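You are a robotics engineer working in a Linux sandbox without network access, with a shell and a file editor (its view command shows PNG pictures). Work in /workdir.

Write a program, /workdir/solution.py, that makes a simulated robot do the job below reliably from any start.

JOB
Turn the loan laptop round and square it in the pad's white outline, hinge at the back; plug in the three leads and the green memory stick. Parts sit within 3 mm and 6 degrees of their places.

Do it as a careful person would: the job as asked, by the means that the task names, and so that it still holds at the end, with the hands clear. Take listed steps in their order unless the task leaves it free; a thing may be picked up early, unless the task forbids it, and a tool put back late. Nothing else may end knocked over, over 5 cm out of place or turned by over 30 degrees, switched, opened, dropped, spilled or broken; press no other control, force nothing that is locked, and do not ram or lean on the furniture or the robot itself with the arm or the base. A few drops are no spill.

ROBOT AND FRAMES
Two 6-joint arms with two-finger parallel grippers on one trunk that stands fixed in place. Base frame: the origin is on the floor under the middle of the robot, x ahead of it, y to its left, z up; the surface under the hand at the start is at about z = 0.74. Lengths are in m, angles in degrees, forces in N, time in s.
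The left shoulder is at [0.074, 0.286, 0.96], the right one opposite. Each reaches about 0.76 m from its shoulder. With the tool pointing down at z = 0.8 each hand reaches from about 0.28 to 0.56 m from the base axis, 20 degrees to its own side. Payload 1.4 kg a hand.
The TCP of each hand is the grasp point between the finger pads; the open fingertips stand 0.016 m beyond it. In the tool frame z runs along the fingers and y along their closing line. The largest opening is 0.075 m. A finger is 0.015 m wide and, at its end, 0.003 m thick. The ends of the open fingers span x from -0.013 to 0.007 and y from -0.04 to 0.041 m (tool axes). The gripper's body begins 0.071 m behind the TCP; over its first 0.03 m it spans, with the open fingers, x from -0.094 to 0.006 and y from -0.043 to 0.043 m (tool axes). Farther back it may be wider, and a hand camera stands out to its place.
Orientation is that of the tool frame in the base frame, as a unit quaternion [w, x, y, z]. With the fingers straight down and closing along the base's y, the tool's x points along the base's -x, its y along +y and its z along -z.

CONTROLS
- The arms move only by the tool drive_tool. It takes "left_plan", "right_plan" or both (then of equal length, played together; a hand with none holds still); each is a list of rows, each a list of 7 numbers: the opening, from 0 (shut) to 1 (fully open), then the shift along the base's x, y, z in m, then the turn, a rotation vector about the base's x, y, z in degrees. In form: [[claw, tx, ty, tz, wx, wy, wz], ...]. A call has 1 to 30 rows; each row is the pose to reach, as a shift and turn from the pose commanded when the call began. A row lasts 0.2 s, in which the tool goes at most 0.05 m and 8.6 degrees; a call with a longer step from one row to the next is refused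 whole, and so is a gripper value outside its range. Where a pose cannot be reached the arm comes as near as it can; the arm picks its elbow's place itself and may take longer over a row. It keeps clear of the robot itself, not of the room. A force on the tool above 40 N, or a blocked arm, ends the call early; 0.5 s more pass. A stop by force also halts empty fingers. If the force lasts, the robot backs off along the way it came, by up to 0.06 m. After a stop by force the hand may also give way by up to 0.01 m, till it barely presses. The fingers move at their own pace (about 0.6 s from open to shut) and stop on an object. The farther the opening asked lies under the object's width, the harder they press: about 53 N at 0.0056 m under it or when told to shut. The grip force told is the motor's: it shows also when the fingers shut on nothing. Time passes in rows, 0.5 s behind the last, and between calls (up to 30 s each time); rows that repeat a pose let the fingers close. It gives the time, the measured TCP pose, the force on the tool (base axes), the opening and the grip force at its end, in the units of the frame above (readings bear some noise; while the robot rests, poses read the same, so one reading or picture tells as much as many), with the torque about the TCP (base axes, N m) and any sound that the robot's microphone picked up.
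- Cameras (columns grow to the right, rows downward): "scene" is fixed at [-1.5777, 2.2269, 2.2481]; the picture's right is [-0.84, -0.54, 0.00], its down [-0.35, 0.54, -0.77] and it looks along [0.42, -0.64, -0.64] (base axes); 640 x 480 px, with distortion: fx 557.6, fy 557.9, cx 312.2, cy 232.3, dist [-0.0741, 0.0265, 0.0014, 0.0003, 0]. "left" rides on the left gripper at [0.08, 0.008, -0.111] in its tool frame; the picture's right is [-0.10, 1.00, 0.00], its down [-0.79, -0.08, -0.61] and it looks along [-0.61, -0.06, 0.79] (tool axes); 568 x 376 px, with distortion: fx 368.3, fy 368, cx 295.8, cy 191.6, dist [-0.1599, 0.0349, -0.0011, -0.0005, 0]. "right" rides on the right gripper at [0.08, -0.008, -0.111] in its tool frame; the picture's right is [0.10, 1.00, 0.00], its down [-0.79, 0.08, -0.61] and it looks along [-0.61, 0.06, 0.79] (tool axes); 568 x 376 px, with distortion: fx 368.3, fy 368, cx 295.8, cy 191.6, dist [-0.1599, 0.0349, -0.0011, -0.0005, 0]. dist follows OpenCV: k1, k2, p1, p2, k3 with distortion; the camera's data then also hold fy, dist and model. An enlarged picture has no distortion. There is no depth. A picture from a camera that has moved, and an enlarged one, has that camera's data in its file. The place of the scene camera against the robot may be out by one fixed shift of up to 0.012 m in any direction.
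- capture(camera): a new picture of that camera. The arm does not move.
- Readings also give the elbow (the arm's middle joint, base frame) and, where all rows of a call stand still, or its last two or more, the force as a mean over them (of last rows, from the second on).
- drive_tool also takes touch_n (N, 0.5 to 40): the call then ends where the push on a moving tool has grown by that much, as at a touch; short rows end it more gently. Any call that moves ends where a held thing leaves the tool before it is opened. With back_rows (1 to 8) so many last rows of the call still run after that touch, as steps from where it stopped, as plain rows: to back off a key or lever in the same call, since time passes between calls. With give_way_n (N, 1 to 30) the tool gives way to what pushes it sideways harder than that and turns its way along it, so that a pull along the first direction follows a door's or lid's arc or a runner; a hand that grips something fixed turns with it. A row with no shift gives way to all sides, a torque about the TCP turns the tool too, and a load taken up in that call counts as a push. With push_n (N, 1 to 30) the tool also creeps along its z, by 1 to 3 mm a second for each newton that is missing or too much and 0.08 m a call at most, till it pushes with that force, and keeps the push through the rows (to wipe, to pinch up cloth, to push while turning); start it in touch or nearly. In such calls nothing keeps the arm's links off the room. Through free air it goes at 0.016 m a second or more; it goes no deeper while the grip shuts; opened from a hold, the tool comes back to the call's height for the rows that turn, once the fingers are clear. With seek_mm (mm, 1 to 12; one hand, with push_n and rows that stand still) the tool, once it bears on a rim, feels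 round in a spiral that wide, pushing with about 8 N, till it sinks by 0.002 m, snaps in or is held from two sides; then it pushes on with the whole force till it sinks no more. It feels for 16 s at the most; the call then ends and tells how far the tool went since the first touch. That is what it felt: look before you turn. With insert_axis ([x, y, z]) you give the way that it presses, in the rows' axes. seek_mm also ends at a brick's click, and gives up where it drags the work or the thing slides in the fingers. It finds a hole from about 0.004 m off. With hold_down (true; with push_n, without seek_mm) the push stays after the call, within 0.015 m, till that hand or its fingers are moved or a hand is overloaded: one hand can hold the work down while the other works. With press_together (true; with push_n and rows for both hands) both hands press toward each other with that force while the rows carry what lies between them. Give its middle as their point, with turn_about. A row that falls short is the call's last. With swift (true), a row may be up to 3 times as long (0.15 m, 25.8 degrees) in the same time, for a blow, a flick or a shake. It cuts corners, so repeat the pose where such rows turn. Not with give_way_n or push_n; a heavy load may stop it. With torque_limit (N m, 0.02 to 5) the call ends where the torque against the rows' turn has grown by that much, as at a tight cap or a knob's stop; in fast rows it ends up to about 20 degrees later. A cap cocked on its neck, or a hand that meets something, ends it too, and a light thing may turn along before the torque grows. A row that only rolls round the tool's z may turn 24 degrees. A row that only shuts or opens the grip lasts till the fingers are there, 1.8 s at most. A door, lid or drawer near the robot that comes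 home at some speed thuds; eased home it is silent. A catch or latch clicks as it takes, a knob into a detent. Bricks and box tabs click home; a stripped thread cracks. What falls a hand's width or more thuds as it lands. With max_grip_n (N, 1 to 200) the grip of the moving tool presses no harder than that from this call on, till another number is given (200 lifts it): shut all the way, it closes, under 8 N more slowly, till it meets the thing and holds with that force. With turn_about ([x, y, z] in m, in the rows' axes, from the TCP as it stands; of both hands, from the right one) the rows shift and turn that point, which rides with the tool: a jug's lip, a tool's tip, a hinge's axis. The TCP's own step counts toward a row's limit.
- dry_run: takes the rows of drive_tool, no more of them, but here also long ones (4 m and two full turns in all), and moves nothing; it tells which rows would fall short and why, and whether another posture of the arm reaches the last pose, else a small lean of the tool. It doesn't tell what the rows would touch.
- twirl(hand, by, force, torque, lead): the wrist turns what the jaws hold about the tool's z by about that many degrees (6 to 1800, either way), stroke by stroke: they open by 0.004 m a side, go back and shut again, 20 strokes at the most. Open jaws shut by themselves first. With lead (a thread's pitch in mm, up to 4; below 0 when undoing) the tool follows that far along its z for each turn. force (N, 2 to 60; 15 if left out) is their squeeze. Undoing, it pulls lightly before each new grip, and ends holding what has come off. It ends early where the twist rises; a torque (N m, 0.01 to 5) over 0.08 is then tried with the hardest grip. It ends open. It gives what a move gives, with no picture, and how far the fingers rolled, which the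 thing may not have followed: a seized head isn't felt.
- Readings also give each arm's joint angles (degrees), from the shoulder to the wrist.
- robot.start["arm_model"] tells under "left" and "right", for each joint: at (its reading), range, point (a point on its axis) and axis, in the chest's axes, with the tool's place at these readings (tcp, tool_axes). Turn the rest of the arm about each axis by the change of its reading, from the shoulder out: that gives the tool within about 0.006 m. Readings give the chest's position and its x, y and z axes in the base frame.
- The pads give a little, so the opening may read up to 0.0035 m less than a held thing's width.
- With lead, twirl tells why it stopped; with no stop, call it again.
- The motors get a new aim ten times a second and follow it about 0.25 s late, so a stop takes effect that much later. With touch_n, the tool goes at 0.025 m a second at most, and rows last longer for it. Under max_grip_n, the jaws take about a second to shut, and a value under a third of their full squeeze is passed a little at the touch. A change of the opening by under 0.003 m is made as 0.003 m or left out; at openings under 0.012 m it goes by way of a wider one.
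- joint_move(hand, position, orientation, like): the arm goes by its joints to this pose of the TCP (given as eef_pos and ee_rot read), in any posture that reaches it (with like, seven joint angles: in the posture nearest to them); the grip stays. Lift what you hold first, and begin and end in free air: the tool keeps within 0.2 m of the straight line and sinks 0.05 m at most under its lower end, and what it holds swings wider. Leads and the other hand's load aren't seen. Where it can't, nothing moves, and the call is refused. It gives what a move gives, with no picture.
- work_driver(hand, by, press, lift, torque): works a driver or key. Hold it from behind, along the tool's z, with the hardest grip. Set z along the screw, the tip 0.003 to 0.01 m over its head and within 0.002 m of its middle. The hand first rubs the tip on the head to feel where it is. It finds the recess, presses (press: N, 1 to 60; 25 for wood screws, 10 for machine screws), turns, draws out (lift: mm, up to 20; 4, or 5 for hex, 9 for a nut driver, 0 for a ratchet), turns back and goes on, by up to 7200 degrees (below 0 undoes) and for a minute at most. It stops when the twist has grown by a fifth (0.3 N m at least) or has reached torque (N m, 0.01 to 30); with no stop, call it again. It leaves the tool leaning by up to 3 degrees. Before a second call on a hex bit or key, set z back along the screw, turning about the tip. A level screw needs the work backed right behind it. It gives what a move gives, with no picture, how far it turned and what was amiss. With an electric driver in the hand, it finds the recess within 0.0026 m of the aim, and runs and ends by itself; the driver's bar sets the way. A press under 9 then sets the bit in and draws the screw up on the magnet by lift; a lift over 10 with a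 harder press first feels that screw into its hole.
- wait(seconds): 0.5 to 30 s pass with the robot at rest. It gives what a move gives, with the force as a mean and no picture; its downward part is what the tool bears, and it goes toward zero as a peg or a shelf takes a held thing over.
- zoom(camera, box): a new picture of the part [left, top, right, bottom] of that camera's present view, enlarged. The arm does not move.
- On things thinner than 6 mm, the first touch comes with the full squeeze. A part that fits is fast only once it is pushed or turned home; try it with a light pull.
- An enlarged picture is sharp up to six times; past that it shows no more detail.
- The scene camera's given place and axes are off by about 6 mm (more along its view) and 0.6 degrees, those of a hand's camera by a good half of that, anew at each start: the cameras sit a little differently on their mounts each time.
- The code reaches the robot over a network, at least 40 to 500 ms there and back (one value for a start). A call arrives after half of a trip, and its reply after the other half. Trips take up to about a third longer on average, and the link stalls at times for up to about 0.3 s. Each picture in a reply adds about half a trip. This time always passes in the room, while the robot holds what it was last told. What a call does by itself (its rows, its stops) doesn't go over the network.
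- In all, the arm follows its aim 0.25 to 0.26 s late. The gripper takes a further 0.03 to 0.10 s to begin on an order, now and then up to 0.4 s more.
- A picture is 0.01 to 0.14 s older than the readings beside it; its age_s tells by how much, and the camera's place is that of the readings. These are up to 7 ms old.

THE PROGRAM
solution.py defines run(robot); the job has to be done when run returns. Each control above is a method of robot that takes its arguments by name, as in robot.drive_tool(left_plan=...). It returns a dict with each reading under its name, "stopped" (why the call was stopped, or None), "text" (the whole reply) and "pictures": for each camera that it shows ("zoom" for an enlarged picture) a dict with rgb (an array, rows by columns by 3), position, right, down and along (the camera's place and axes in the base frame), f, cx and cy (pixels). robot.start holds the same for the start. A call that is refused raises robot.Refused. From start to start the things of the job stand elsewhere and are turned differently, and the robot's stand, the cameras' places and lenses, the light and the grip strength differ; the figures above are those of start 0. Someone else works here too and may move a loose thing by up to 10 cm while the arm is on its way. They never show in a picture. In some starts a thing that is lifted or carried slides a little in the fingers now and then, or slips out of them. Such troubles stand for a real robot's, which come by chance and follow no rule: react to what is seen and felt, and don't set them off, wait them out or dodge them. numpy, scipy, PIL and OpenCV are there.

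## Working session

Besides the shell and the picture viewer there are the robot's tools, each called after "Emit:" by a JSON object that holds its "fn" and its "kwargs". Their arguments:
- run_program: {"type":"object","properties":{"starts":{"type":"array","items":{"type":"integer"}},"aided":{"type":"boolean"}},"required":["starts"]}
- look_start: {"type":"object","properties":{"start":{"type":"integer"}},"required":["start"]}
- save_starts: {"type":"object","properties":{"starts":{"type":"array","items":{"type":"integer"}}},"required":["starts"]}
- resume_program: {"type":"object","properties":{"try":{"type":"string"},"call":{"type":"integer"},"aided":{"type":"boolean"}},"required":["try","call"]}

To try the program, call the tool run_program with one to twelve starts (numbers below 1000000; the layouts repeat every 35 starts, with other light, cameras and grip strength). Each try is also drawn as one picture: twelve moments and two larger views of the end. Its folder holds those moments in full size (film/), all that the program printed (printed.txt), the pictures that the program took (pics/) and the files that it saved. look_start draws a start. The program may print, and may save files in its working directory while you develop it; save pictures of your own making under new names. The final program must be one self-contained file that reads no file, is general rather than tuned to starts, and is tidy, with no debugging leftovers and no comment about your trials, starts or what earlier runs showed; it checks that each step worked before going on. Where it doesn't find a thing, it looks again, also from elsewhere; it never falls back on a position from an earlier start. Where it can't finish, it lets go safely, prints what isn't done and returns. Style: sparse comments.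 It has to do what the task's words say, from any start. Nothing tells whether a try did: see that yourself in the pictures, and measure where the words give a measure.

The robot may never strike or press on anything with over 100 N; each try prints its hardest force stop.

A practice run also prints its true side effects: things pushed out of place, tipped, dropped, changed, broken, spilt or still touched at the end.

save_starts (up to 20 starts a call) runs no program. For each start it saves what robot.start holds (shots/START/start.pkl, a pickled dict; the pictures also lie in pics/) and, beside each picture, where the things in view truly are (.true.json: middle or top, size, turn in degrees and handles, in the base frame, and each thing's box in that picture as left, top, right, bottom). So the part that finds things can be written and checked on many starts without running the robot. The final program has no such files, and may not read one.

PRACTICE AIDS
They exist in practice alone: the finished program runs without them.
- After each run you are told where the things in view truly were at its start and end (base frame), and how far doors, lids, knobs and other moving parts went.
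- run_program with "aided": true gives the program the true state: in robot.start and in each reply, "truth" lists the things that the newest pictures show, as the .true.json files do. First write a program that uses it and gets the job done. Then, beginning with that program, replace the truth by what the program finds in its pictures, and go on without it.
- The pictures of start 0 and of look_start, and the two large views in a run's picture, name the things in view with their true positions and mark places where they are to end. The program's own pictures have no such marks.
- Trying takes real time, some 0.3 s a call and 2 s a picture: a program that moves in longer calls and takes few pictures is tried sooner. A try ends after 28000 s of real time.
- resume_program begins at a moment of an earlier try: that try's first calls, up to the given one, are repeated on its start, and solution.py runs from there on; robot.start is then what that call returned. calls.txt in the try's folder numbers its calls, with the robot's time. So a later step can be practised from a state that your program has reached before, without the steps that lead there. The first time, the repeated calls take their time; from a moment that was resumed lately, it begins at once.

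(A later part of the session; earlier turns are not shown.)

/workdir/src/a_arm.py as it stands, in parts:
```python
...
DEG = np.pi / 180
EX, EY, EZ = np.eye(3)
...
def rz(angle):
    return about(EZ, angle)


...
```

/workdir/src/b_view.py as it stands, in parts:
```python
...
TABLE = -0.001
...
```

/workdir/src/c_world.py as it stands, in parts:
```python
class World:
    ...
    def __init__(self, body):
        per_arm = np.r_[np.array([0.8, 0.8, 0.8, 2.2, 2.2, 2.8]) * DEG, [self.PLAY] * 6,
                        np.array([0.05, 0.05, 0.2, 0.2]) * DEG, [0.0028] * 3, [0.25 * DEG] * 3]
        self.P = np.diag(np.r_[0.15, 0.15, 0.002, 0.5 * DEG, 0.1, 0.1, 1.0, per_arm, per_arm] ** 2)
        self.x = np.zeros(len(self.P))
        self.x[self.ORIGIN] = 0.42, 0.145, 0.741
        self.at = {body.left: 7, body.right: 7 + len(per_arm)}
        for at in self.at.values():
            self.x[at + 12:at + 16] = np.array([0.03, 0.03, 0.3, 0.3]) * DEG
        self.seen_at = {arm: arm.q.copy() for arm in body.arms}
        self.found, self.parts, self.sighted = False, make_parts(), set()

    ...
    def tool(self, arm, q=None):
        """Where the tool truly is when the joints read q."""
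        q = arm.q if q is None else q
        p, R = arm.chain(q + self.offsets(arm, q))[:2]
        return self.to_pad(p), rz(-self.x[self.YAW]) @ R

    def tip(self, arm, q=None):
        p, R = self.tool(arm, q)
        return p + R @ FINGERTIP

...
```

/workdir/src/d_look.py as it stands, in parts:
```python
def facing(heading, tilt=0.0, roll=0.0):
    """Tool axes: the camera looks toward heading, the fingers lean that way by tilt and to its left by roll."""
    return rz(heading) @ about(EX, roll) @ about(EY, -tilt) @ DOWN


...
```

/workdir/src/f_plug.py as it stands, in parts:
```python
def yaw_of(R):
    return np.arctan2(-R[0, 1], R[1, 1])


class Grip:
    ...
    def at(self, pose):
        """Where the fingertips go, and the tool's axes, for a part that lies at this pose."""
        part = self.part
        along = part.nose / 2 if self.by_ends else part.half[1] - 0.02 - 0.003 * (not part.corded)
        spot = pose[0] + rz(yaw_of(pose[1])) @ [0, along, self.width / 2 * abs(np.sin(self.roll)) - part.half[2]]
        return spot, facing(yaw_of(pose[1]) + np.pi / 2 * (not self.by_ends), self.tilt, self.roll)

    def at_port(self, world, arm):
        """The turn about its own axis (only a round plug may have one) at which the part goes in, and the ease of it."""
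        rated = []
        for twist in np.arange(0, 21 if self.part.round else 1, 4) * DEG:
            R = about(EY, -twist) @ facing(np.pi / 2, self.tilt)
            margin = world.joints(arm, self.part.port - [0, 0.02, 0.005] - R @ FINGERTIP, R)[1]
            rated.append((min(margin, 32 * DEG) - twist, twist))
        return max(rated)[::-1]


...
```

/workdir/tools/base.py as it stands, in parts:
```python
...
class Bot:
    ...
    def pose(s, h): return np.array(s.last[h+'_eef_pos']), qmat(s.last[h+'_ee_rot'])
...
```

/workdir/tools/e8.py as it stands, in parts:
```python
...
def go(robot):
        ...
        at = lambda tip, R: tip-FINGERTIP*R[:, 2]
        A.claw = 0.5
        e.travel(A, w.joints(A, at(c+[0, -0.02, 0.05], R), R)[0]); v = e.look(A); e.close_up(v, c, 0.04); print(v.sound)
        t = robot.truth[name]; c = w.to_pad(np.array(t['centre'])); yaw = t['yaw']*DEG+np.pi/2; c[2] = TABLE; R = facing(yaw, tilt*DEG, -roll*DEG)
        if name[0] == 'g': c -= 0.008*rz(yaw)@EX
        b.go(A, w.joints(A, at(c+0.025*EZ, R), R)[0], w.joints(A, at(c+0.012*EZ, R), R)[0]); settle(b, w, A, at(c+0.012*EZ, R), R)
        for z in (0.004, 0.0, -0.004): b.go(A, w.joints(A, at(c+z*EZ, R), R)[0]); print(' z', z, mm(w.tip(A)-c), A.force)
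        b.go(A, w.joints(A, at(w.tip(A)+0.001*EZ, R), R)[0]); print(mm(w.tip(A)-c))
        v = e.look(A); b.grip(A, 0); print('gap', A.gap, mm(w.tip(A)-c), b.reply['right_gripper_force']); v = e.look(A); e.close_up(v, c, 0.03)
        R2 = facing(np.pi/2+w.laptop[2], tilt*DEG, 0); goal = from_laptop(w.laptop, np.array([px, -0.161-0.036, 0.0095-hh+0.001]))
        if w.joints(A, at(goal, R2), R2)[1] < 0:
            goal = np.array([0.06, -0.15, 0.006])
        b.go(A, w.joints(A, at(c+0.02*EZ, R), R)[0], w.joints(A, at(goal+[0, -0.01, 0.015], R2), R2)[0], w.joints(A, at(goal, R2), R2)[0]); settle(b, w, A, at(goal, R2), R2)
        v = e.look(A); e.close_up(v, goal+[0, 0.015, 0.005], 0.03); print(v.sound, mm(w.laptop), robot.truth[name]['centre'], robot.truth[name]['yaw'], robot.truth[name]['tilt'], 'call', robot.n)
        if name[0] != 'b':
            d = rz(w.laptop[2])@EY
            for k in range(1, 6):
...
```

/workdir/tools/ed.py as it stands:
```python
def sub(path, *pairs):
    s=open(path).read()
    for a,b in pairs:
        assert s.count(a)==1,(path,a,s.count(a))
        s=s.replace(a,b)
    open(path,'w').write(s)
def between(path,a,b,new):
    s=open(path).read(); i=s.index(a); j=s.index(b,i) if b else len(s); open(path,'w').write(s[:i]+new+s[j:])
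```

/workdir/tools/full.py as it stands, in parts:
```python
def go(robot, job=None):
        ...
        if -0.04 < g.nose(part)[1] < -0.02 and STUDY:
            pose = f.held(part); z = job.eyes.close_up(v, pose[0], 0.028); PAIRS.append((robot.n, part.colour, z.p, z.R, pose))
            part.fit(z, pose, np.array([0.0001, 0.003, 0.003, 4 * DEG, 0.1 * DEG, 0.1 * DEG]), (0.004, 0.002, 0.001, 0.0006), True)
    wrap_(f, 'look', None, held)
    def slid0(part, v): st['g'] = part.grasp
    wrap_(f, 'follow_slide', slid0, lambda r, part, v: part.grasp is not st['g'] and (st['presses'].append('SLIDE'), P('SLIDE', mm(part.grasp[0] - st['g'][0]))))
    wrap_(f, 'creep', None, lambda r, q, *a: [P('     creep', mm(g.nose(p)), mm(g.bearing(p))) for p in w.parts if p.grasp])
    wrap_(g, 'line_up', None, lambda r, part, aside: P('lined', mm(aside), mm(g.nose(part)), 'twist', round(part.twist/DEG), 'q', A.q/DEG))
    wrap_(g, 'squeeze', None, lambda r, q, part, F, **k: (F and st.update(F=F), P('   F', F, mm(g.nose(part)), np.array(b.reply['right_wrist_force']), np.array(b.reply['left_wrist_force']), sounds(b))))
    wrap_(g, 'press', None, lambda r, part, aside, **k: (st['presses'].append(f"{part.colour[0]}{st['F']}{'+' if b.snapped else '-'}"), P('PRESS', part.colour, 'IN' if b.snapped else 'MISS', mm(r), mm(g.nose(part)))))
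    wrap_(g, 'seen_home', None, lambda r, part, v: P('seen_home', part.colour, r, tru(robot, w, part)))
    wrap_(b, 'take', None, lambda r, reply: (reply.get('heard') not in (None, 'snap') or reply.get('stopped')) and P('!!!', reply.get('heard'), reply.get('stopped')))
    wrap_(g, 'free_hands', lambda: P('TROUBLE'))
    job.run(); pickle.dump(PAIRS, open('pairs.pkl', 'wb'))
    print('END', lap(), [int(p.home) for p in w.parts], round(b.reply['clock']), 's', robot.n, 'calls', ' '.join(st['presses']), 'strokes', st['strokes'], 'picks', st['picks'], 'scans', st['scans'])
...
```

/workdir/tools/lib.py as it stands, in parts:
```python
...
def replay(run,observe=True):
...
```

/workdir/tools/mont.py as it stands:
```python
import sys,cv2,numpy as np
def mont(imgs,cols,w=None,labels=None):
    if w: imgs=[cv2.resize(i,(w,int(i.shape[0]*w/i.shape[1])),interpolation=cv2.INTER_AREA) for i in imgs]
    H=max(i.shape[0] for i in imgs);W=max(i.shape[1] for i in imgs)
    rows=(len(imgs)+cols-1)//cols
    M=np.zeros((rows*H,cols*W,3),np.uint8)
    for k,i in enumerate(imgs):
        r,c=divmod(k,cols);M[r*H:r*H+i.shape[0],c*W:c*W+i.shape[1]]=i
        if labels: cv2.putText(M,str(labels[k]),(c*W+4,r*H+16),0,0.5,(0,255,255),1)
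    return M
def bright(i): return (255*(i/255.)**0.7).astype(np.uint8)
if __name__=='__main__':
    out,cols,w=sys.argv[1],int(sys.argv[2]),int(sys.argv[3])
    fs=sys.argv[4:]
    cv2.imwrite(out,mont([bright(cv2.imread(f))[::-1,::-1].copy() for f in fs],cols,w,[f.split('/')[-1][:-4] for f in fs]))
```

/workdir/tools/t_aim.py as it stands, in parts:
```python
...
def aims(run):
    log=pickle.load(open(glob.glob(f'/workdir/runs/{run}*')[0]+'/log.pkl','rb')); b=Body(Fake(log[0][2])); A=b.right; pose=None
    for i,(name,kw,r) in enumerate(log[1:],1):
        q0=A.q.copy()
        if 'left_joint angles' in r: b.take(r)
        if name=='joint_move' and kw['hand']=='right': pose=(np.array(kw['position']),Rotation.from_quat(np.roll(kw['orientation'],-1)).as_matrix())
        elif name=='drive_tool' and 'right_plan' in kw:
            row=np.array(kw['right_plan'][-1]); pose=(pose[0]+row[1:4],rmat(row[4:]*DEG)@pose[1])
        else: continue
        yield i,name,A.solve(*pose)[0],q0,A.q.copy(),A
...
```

Emit:
{"fn": "run_program", "kwargs": {"starts": [51,73,48,37,39,41,43,45], "aided": true}}

```text
start 51: the program ran to its end; ended at 508 s after 346 calls; force stops 0; side effects: none; picture: runs/028_start51/film.png
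truly, at the start (base frame, m): loan laptop middle [0.38, 0.125, 0.751], turned 157.0 degrees; black power plug middle [0.519, -0.174, 0.746], turned -7.0 degrees; yellow network plug middle [0.44, -0.224, 0.746], turned -3.0 degrees; white screen plug middle [0.372, -0.25, 0.745], turned 4.0 degrees; green memory stick middle [0.217, -0.219, 0.745], turned 11.0 degrees; loan laptop lid middle [0.38, 0.126, 0.764], turned to -0.0 degrees (shut 0.0, open 110.0); white screen lead middle [0.507, -0.386, 0.743]; yellow network lead middle [0.548, -0.326, 0.743]; black power lead middle [0.585, -0.253, 0.743]
truly, at the end (base frame, m): loan laptop middle [0.371, 0.095, 0.751], turned -90.0 degrees; black power plug middle [0.455, -0.082, 0.752], turned 3.0 degrees; yellow network plug middle [0.402, -0.08, 0.752], turned 1.0 degrees; white screen plug middle [0.35, -0.083, 0.752], turned 1.0 degrees; green memory stick middle [0.297, -0.084, 0.751], turned 0.0 degrees; white screen lead middle [0.486, -0.278, 0.743]; yellow network lead middle [0.529, -0.23, 0.744]; loan laptop lid middle [0.37, 0.095, 0.764], turned to -0.0 degrees (shut 0.0, open 110.0); black power lead middle [0.571, -0.186, 0.745]
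truly, parts that move: loan laptop lid turns from 0 (shut) to 110 (open) degrees: -0 at the start, -0 to -0 on the way, -0 at the end
END lap [1.3 0.2] -0.1 true (array([1., 0.]), 0.0) [1, 1, 1, 1] 508 s 346 calls b15+ y15+ w9+ g15+ strokes 9 picks 5 scans 5

start 73: the program ran to its end; ended at 406 s after 288 calls; force stops 0; side effects: none; picture: runs/028_start73/film.png
truly, at the start (base frame, m): loan laptop middle [0.466, 0.186, 0.751], turned -132.0 degrees; black power plug middle [0.524, -0.237, 0.746], turned -6.0 degrees; yellow network plug middle [0.484, -0.297, 0.746], turned -8.0 degrees; white screen plug middle [0.38, -0.255, 0.745], turned -2.0 degrees; green memory stick middle [0.277, -0.262, 0.745], turned 4.0 degrees; loan laptop lid middle [0.465, 0.187, 0.764], turned to -0.0 degrees (shut 0.0, open 110.0); white screen lead middle [0.538, -0.404, 0.743]; black power lead middle [0.623, -0.301, 0.743]; yellow network lead middle [0.597, -0.386, 0.743]
truly, at the end (base frame, m): loan laptop middle [0.42, 0.046, 0.751], turned -90.0 degrees; black power plug middle [0.503, -0.131, 0.752], turned 3.0 degrees; yellow network plug middle [0.45, -0.129, 0.752], turned 1.0 degrees; white screen plug middle [0.398, -0.133, 0.752], turned 0.0 degrees; green memory stick middle [0.346, -0.133, 0.752], turned 0.0 degrees; white screen lead middle [0.539, -0.33, 0.744]; yellow network lead middle [0.579, -0.279, 0.744]
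truly, parts that move: loan laptop lid turns from 0 (shut) to 110 (open) degrees: -0 at the start, -0 to -0 on the way, -0 at the end
END lap [0.1 0.7] -0.1 true (array([-0.,  1.]), 0.0) [1, 1, 1, 1] 406 s 288 calls b12+ y12+ w12+ g15+ strokes 6 picks 4 scans 5

start 48: the program ran to its end; ended at 541 s after 334 calls; force stops 0; side effects: none; picture: runs/028_start48/film.png
truly, at the start (base frame, m): loan laptop middle [0.539, 0.406, 0.751], turned -70.0 degrees; black power plug middle [0.58, -0.19, 0.746], turned 0.0 degrees; yellow network plug middle [0.519, -0.154, 0.746], turned 3.0 degrees; white screen plug middle [0.455, -0.202, 0.745], turned -6.0 degrees; green memory stick middle [0.286, -0.169, 0.745], turned 12.0 degrees; loan laptop lid middle [0.538, 0.405, 0.764], turned to -0.0 degrees (shut 0.0, open 110.0); white screen lead middle [0.595, -0.331, 0.743]
truly, at the end (base frame, m): loan laptop middle [0.47, 0.145, 0.751], turned -90.0 degrees; black power plug middle [0.553, -0.031, 0.752], turned 3.0 degrees; yellow network plug middle [0.501, -0.03, 0.752], turned 1.0 degrees; white screen plug middle [0.448, -0.033, 0.752], turned 0.0 degrees; green memory stick middle [0.396, -0.034, 0.752], turned 0.0 degrees; loan laptop lid middle [0.468, 0.145, 0.764], turned to -0.0 degrees (shut 0.0, open 110.0); white screen lead middle [0.586, -0.228, 0.744]
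truly, parts that move: loan laptop lid turns from 0 (shut) to 110 (open) degrees: -0 at the start, -0 to -0 on the way, -0 at the end
END lap [-0.2  0.6] 0.1 true (array([-0., -0.]), 0.0) [1, 1, 1, 1] 540 s 334 calls b12+ y15+ w12+ g12- g15+ strokes 5 picks 4 scans 6

start 37: the program ran to its end; ended at 408 s after 314 calls; force stops 0; side effects: none; picture: runs/028_start37/film.png
truly, at the start (base frame, m): loan laptop middle [0.384, 0.231, 0.751], turned -159.0 degrees; black power plug middle [0.467, -0.106, 0.746], turned -4.0 degrees; yellow network plug middle [0.429, -0.138, 0.746], turned 4.0 degrees; white screen plug middle [0.373, -0.143, 0.745], turned 6.0 degrees; green memory stick middle [0.309, -0.184, 0.745], turned -34.0 degrees; loan laptop lid middle [0.384, 0.232, 0.764], turned to -0.0 degrees (shut 0.0, open 110.0); white screen lead middle [0.508, -0.284, 0.743]; yellow network lead middle [0.549, -0.233, 0.743]; black power lead middle [0.572, -0.159, 0.743]
truly, at the end (base frame, m): loan laptop middle [0.37, 0.195, 0.751], turned -90.0 degrees; black power plug middle [0.453, 0.018, 0.752], turned 2.0 degrees; white screen plug middle [0.348, 0.017, 0.752], turned 0.0 degrees; green memory stick middle [0.296, 0.016, 0.752], turned 0.0 degrees; loan laptop lid middle [0.369, 0.195, 0.764], turned to -0.0 degrees (shut 0.0, open 110.0); white screen lead middle [0.485, -0.178, 0.744]
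truly, parts that move: loan laptop lid turns from 0 (shut) to 110 (open) degrees: -0 at the start, -0 to -0 on the way, -0 at the end
END lap [0.6 0.3] -0.3 true (array([-0.,  0.]), 0.0) [1, 1, 1, 1] 408 s 314 calls b15+ y12+ w12+ g12+ strokes 8 picks 4 scans 6

start 39: the program ran to its end; ended at 444 s after 323 calls; force stops 0; side effects: none; picture: runs/028_start39/film.png
truly, at the start (base frame, m): loan laptop middle [0.41, 0.19, 0.751], turned -159.0 degrees; black power plug middle [0.511, -0.14, 0.746], turned 6.0 degrees; yellow network plug middle [0.407, -0.201, 0.746], turned -2.0 degrees; white screen plug middle [0.358, -0.152, 0.745], turned 0.0 degrees; green memory stick middle [0.291, -0.166, 0.745], turned -13.0 degrees; loan laptop lid middle [0.41, 0.192, 0.764], turned to -0.0 degrees (shut 0.0, open 110.0); white screen lead middle [0.495, -0.307, 0.743]; yellow network lead middle [0.539, -0.283, 0.743]; black power lead middle [0.589, -0.212, 0.743]
truly, at the end (base frame, m): loan laptop middle [0.371, 0.145, 0.751], turned -90.0 degrees; black power plug middle [0.454, -0.032, 0.752], turned 3.0 degrees; white screen plug middle [0.349, -0.033, 0.752], turned 0.0 degrees; green memory stick middle [0.297, -0.034, 0.752], turned 0.0 degrees; loan laptop lid middle [0.37, 0.145, 0.764], turned to -0.0 degrees (shut 0.0, open 110.0); white screen lead middle [0.487, -0.229, 0.744]; yellow network lead middle [0.529, -0.18, 0.744]
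truly, parts that move: loan laptop lid turns from 0 (shut) to 110 (open) degrees: -0 at the start, -0 to -0 on the way, -0 at the end
END lap [1.3 0.6] -0.1 true (array([ 1., -0.]), 0.0) [1, 1, 1, 1] 444 s 323 calls b15+ y15+ w9+ g12+ strokes 9 picks 4 scans 5

start 41: the program ran to its end; ended at 397 s after 305 calls; force stops 0; side effects: none; picture: runs/028_start41/film.png
truly, at the start (base frame, m): loan laptop middle [0.39, 0.31, 0.751], turned -77.0 degrees; black power plug middle [0.503, -0.087, 0.746], turned -1.0 degrees; yellow network plug middle [0.398, -0.076, 0.746], turned -6.0 degrees; white screen plug middle [0.348, -0.03, 0.745], turned 0.0 degrees; loan laptop lid middle [0.388, 0.31, 0.764], turned to -0.0 degrees (shut 0.0, open 110.0); white screen lead middle [0.493, -0.194, 0.743]; chair base leaflet middle [0.729, -0.61, 0.873], turned -90.0 degrees; yellow network lead middle [0.532, -0.167, 0.743]
truly, at the end (base frame, m): loan laptop middle [0.37, 0.245, 0.751], turned -90.0 degrees; white screen plug middle [0.35, 0.066, 0.752], turned 0.0 degrees; green memory stick middle [0.298, 0.065, 0.751], turned 0.0 degrees; loan laptop lid middle [0.369, 0.245, 0.764], turned to -0.0 degrees (shut 0.0, open 110.0); white screen lead middle [0.489, -0.131, 0.744]
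truly, parts that move: loan laptop lid turns from 0 (shut) to 110 (open) degrees: -0 at the start, -0 to -0 on the way, -0 at the end
END lap [ 0.6 -0.3] 0.3 true (array([-0.,  0.]), 0.0) [1, 1, 1, 1] 397 s 305 calls b18+ y15+ w15+ g15+ strokes 6 picks 4 scans 5

start 43: the program ran to its end; ended at 391 s after 279 calls; force stops 0; side effects: none; picture: runs/028_start43/film.png
truly, at the start (base frame, m): loan laptop middle [0.369, 0.267, 0.751], turned -74.0 degrees; black power plug middle [0.485, -0.036, 0.746], turned -3.0 degrees; yellow network plug middle [0.437, -0.051, 0.746], turned 6.0 degrees; white screen plug middle [0.37, -0.04, 0.745], turned 2.0 degrees; green memory stick middle [0.26, -0.042, 0.745], turned 29.0 degrees; loan laptop lid middle [0.368, 0.267, 0.764], turned to -0.0 degrees (shut 0.0, open 110.0); white screen lead middle [0.498, -0.202, 0.743]; chair base leaflet middle [0.729, -0.61, 0.873], turned -90.0 degrees; yellow network lead middle [0.547, -0.166, 0.743]
truly, at the end (base frame, m): loan laptop middle [0.369, 0.245, 0.751], turned -90.0 degrees; white screen plug middle [0.349, 0.067, 0.752], turned 0.0 degrees; green memory stick middle [0.297, 0.066, 0.751], turned 1.0 degrees; loan laptop lid middle [0.368, 0.245, 0.764], turned to -0.0 degrees (shut 0.0, open 110.0); white screen lead middle [0.486, -0.128, 0.744]
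truly, parts that move: loan laptop lid turns from 0 (shut) to 110 (open) degrees: -0 at the start, -0 to -0 on the way, -0 at the end
END lap [-0.1  0.7] 0.2 true (array([-1.,  0.]), 0.0) [1, 1, 1, 1] 391 s 279 calls b12+ y15+ w15+ g15+ strokes 4 picks 4 scans 5

start 45: the program ran to its end; ended at 487 s after 367 calls; force stops 0; side effects: none; picture: runs/028_start45/film.png
truly, at the start (base frame, m): loan laptop middle [0.411, 0.143, 0.751], turned -107.0 degrees; black power plug middle [0.479, -0.269, 0.746], turned 7.0 degrees; yellow network plug middle [0.436, -0.301, 0.746], turned 7.0 degrees; white screen plug middle [0.343, -0.299, 0.745], turned 6.0 degrees; green memory stick middle [0.234, -0.24, 0.745], turned -16.0 degrees; loan laptop lid middle [0.41, 0.144, 0.764], turned to -0.0 degrees (shut 0.0, open 110.0); white screen lead middle [0.496, -0.431, 0.743]; black power lead middle [0.581, -0.318, 0.743]; yellow network lead middle [0.555, -0.392, 0.743]
truly, at the end (base frame, m): loan laptop middle [0.37, 0.044, 0.751], turned -90.0 degrees; black power plug middle [0.452, -0.134, 0.752], turned 3.0 degrees; yellow network plug middle [0.399, -0.131, 0.752], turned 1.0 degrees; white screen plug middle [0.347, -0.134, 0.752], turned 0.0 degrees; green memory stick middle [0.294, -0.134, 0.751], turned 0.0 degrees; white screen lead middle [0.485, -0.327, 0.744]; yellow network lead middle [0.529, -0.279, 0.744]; black power lead middle [0.571, -0.235, 0.746]; loan laptop lid middle [0.369, 0.044, 0.764], turned to -0.0 degrees (shut 0.0, open 110.0)
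truly, parts that move: loan laptop lid turns from 0 (shut) to 110 (open) degrees: -0 at the start, -0 to -0 on the way, -0 at the end
Trouble: a move ended early: stopped in row 6 (right hand): the held thing left the tool; the commanded pose is now the measured one
END lap [-0.3 -1.4] -0.6 true (array([-0., -1.]), 0.0) [1, 1, 1, 1] 486 s 367 calls b15+ y12+ w12- w12+ g15+ strokes 5 picks 6 scans 7
```

```bash
cd /workdir && ./sh 028_start45 1 400 'creep\| look ' | grep -B14 -A62 '!!!' | cut -c1-170
```

```text
249 F 2 [ 0.6 3.8 -0.6] [-1.1 -4.8 4.7] [-0.3 1. -0.3] []
250 F 4 [ 1.1 4.2 -0.3] [-1.7 -4. 5. ] [-0.4 3. 1. ] []
251 F 6 [ 0.8 4.8 -0.2] [-3. -8.2 5.6] [0.7 2.7 2.3] []
252 F 9 [ 1.1 6. -0. ] [ -3. -10.7 7. ] [-0.2 6.5 2.2] []
253 F 12 [ 0.6 12.3 0.3] [ -3.9 -11.5 3.4] [-0.9 9.3 5.8] ['snap']
254 F 0 [0.3 8.8 0.4] [ 1.2 -0.7 2.3] [0.3 1. 3.7] []
254 PRESS white IN [0.6 1. ] [0.3 8.8 0.4]
 fit 260 white 0.94 [0.2 0.1 0. ] [-0.1 -0.4 0.3]
260 seen_home white True ([ -24. , -177.2, 11. ], 0.0, 90)
260 ===== green memory stick
270 scan [-136.2 -444. 289.8] 0.62
 fit 274 green 0.86 [ 0.3 -0.3 -0.9] [ 0. -0.3 -0.3]
274 hover [-138.6 -288.7 4.1] ([-136.8, -289.8, 2.5], -16) ([-137.4, -289.8, 4. ], -16.0, 90) (-25, 0, True)
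279 take True 0.0518 [-135.9 -283.5 2.9] miss [-0.4 1.5 5.4]
280 !!! None stopped in row 6 (right hand): the held thing left the tool; the commanded pose is now the measured one
281 TROUBLE
289 ===== green memory stick
300 scan [-122.1 -419.2 298.1] 0.7
 fit 304 green 0.86 [ 0.1 -0.6 -0.6] [ 0. -0.2 0.3]
304 hover [-130.1 -285.4 3.6] ([-129.7, -286.1, 2.4], -14) ([-130.2, -285.9, 4. ], -14.0, 90) (-25, 0, True)
309 take True 0.0518 [-129.7 -280.3 2.7] miss [-1.3 1. 5.4]
 fit 318 green 0.99 [-0.3 -0.1 0.1] [ 0.5 0.2 -0.2]
318 hover [ -66. -285. 4.] ([ -67.5, -283.2, 3.3], 0) ([ -67., -284., 4.], 0.0, 90) (30, 0, False)
323 take True 0.0171 [ -67.4 -285.1 -1.1] miss [ 0.1 -0.4 0.6]
324 held [ -67.3 -283.2 3.3] ([ -66.1, -284. , 4. ], -1.0, 90) nose [ 10.4 -90.2 -6.7]
 fit 325 green 1.0 [-0. -0.1 0.2] [ 0.4 0. -0. ]
325 gauged [ -66.4 -283.6 4.2] ([ -66.1, -284. , 4. ], -1.0, 90)
328 held [ -81.6 -219.8 11.3] ([ -81.1, -222. , 10. ], -1.0, 89) nose [ -5.2 -27.2 0.3]
 fit 329 green 1.0 [ 0. 0. -0.] [ 0.2 0. -0. ]
335 held [ -76. -200.2 13.9] ([ -76.1, -202. , 13. ], -1.0, 89) nose [ 0. -7.1 3.1]
340 lined [0. 0.] [ 0.2 1.9 -0.6] twist 0 q [ 24.5 15.8 144.7 3.6 60.8 -65.7]
341 F 2 [ 0.5 3.1 -0.2] [-0.8 -2.5 2.1] [0.6 1.7 0.1] []
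342 F 4 [ 0.2 4.7 -0.3] [-1.2 -6.2 3.3] [-0.1 1.7 0.5] []
343 F 6 [ 0.4 6. -0.2] [-1.4 -8.7 2.2] [0.1 3.6 0.1] []
344 F 9 [0.8 7.6 0.3] [ -1.8 -10.7 2.1] [-0.7 7.1 4. ] []
345 F 12 [ 1.3 10.7 0.7] [ -0.6 -11.1 1.7] [0.3 9.1 8.6] []
346 F 15 [ 1.3 13.7 0.8] [ -0.9 -16.4 4.3] [ 0.2 13.2 8.7] ['snap']
347 F 0 [ 0. 10.4 0.1] [ 0.1 -2.4 3. ] [0.7 0.5 2.4] []
347 PRESS green IN [0.5 0.7] [ 0. 10.4 0.1]
 fit 353 green 0.84 [-0.1 -1.9 -0.6] [ 0.4 -0. 0.5]
353 seen_home green True ([ -76., -184., 10.], 0.0, 92)
362 scan [-152.9 -239.2 269.4] 0.75
 fit 363 black 0.58 [0.8 0.5 0.1] [-0.4 0. 2.4]
363 seen_home black True ([ 82., -179., 11.], 3.0, 90)
 fit 364 yellow 0.87 [ 0.9 -0.2 -0.1] [ 0.1 -0. 1.1]
364 seen_home yellow True ([ 29. , -177.5, 11. ], 1.0, 90)
 fit 365 white 0.85 [ 0.5 -0.7 -0.1] [ 0.1 -0.2 -0.2]
365 seen_home white True ([ -23. , -177.2, 11. ], 0.0, 91)
 fit 366 green 0.87 [ 0.2 -0.7 -0.2] [ 0.2 -0.5 -0.5]
366 seen_home green True ([ -76., -184., 10.], 0.0, 92)
```

View /workdir/runs/028_start45/film.png

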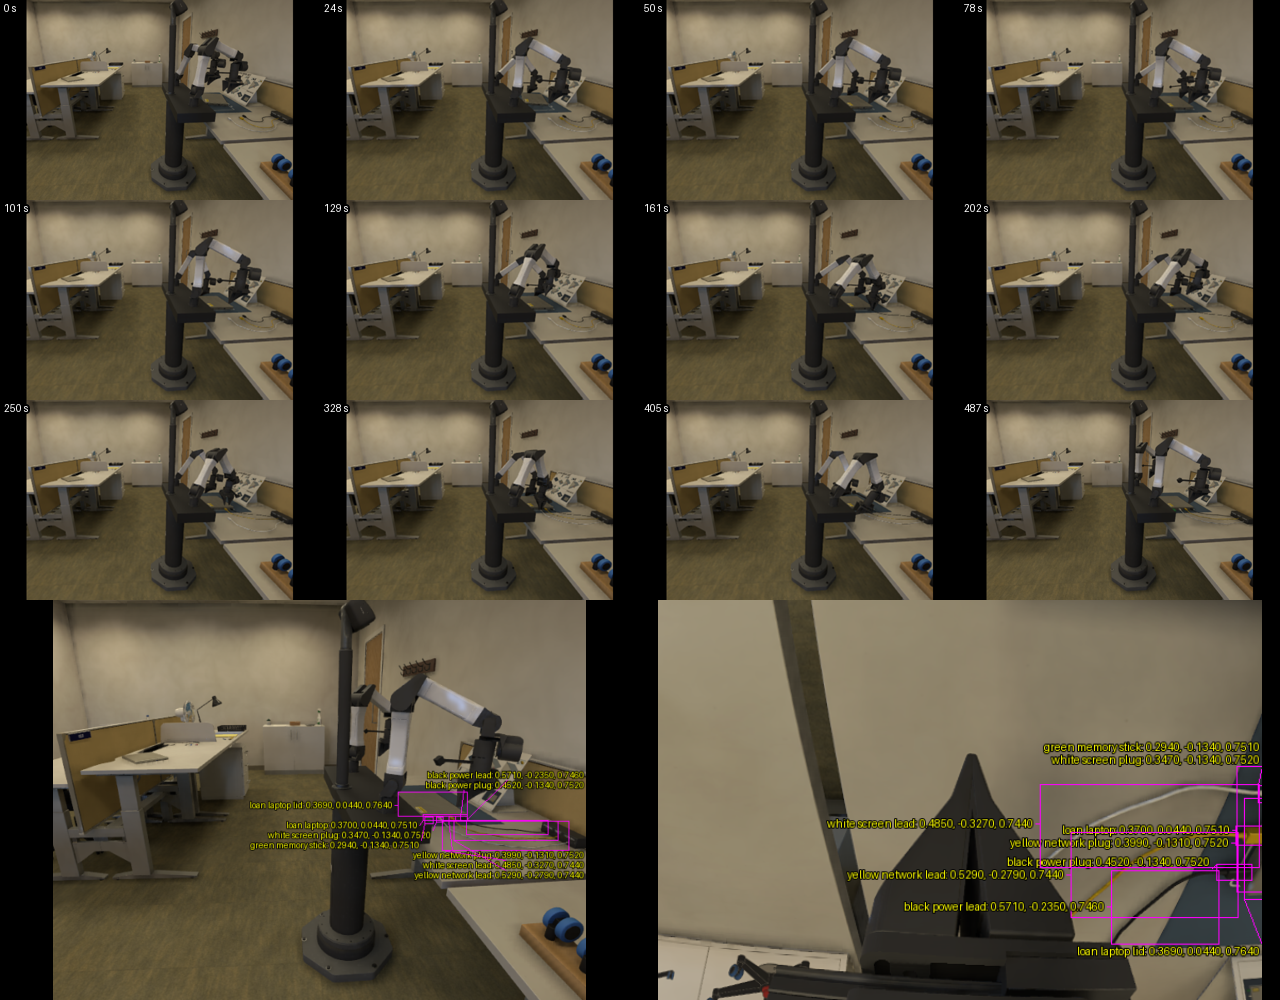

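```bash
cd /workdir && grep -A1 "hover.*True)" runs/02[678]*/trace.txt | grep take | sed 's/  */ /g' | cut -c1-130; cat > /tmp/t6.py <<'E'
from lib import *
ims=[]
for i,name,kw,r,v,b,w in replay('028_start45'):
    if 272<=i<=281 or 303<=i<=312:
        a=b.right; p,R=w.tool(a)
        print(i,name,np.round(w.tip(a)*1000,1),'cant',round(np.degrees(R[2,1]),1),a.q/DEG,r.get('right_wrist_force'),r.get('right_finger_gap'),r.get('right_gripper_force'), kw.get('right_plan',[[0]])[-1][0])
    if i in (273,303): ims.append(bright(v.rgb[:,:,::-1])[::-1,::-1])
    if i>312: break
cv2.imwrite('/tmp/a.png',np.hstack(ims))
print(b.right.limits.T/DEG)
E
./py /tmp/t6.py
```

```text
runs/027_start115/trace.txt-261 take True 0.0519 [-136.5 -284.7 2.3] miss [-1.1 -0.3 4.4]
runs/027_start51/trace.txt-273 take True 0.052 [-154.2 -314.1 2.1] miss [-1.5 -0.9 4.6]
runs/027_start58/trace.txt-278 take True 0.0518 [-133.5 -274.6 2.7] miss [-0.2 0.7 5.2]
runs/027_start73/trace.txt-267 take True 0.0519 [-167.2 -353.9 2.2] miss [ 0.8 -1.5 4.5]
runs/028_start45/trace.txt-279 take True 0.0518 [-135.9 -283.5 2.9] miss [-0.4 1.5 5.4]
runs/028_start45/trace.txt-309 take True 0.0518 [-129.7 -280.3 2.7] miss [-1.3 1. 5.4]
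runs/028_start51/trace.txt-287 take True 0.052 [-156.6 -313.4 2.7] miss [-2.1 -0.8 5.1]
272 drive_tool [-140.7 -281.6   28.6] cant -0.1 [  6.2  32.1 124.8  45.7  78.6  13.7] [-1.0, -1.0, 1.4] 0.0729 0.0 0.9733333333333333
273 capture [-140.  -283.1   27.9] cant -0.4 [  6.2  32.1 124.8  45.7  78.6  13.7] None None None 0
274 zoom [-140.  -283.1   27.9] cant -0.4 [  6.2  32.1 124.8  45.7  78.6  13.7] None None None 0
275 drive_tool [-136.1 -283.7   13. ] cant -0.3 [  5.2  34.8 124.9  42.4  78.2  14.7] [-0.8, 0.7, 0.8] 0.0729 0.0 0.9733333333333333
276 drive_tool [-134.8 -283.5    6.7] cant -0.1 [  5.3  35.8 124.9  40.9  78.2  14.6] [-1.0, 1.0, 0.9] 0.0729 0.2 0.9733333333333333
277 drive_tool [-135.9 -284.1    3.3] cant 0.1 [  4.8  36.9 124.7  40.6  77.8  14.3] [-1.2, -0.1, 4.6] 0.0729 0.0 0.9733333333333333
278 drive_tool [-135.9 -283.6    2.3] cant -0.0 [  5.1  37.1 124.6  40.5  78.   14.3] [0.8, -1.1, 11.0] 0.0729 0.1 0.9733333333333333
279 drive_tool [-135.7 -283.4    2.3] cant -0.0 [  5.1  37.2 124.5  40.6  77.9  14.4] [1.7, 0.5, 9.5] 0.0518 52.5 0.0
280 drive_tool [ -66.8 -275.4   14.4] cant 0.3 [  9.9  46.3 101.2  55.8  81.7   5.3] [0.2, -0.6, -0.2] 0.0 38.7 0.0
281 joint_move [ -66.8 -275.3   14.4] cant 0.3 [  9.9  46.3 101.2  55.8  81.7   5.4] [-0.5, 0.8, -0.6] 0.0 39.2 0
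303 capture [-131.8 -284.9   31.6] cant -0.6 [  6.   32.9 122.   48.2  79.   12.8] None None None 0
304 zoom [-131.8 -284.9   31.6] cant -0.6 [  6.   32.9 122.   48.2  79.   12.8] None None None 0
305 drive_tool [-130.2 -284.1   14.5] cant -0.6 [  5.7  35.8 122.4  44.5  78.7  13.7] [0.1, 1.0, 0.7] 0.0724 0.0 0.9733333333333333
306 drive_tool [-129.  -282.9    7.1] cant -0.4 [  5.9  37.  122.4  42.8  78.6  13.8] [-1.3, -0.1, 1.3] 0.0724 0.0 0.9733333333333333
307 drive_tool [-130.7 -282.7    3.1] cant -0.4 [  5.7  38.1 122.4  42.3  78.3  13.8] [-0.1, -1.8, 4.7] 0.0722 0.0 0.9733333333333333
308 drive_tool [-130.  -282.     2.1] cant -0.3 [  5.9  38.2 122.4  42.   78.3  13.8] [0.6, -2.3, 9.6] 0.0722 0.1 0.9733333333333333
309 drive_tool [-129.6 -280.2    1.8] cant -0.0 [  5.9  38.4 122.2  42.   77.9  14.1] [1.2, -1.5, 8.3] 0.0518 51.9 0.0
310 drive_tool [ -69.8 -278.5    7.5] cant 0.4 [  9.3  47.3 101.7  55.   81.7   4.7] [-2.3, -0.9, 1.5] 0.0518 52.5 0.0
311 drive_tool [ -68.2 -279.1    2.9] cant -0.3 [  9.7  48.8 100.4  55.3  82.5   4.4] [-1.8, -0.9, 2.2] 0.0518 52.2 0.0
312 drive_tool [ -67.8 -279.5    3.4] cant -0.1 [  9.6  48.7 100.4  55.4  82.3   4.4] [0.6, 1.2, -0.8] 0.0518 51.3 0.0
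[[-148.  -88.    2.  -88.    2. -118.]
 [ 173.  118.  175.   88.  178.  118.]]
```

View /tmp/a.png

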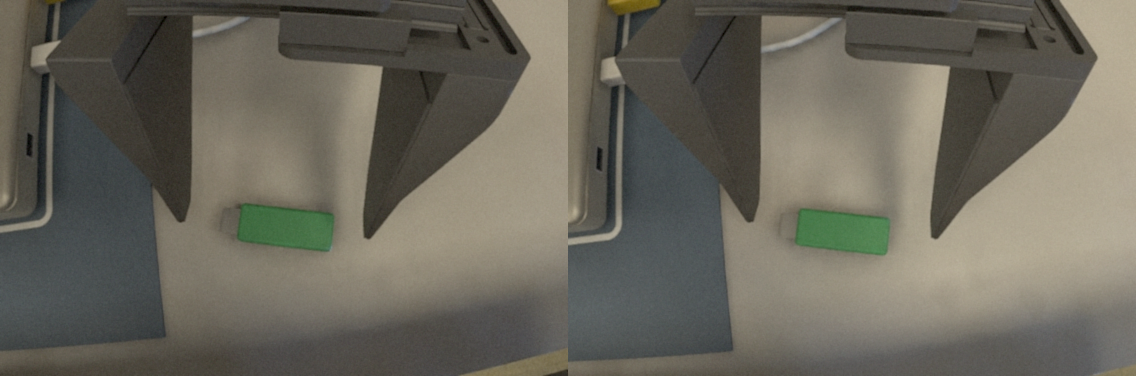

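```bash
cd /workdir && cat > /tmp/ed3.py <<'E'
from ed import *
between('src/f_plug.py',"        part = self.part\n        along =","    def at_port(",'''        part, yaw, sin = self.part, yaw_of(pose[1]), np.sin(self.tilt)
        if self.by_ends:
            spot = [0.005 * sin - 0.004 * np.cos(self.tilt), part.nose / 2, 0.006 * max(-sin, 0)]
        else:
            spot = [0, part.half[1] - 0.02 - 0.003 * (not part.corded), self.width / 2 * abs(np.sin(self.roll))]
        return pose[0] + rz(yaw) @ spot - part.half[2] * EZ, facing(yaw + np.pi / 2 * (not self.by_ends), self.tilt, self.roll)

''')
sub('src/c_world.py',("self.x[self.ORIGIN] = 0.42, 0.145, 0.741","self.x[self.ORIGIN] = 0.4, 0.15, 0.74 - TABLE  # only where the search for the pad begins"))
E
./py /tmp/ed3.py && ./mk
```

```text
(no output)
```

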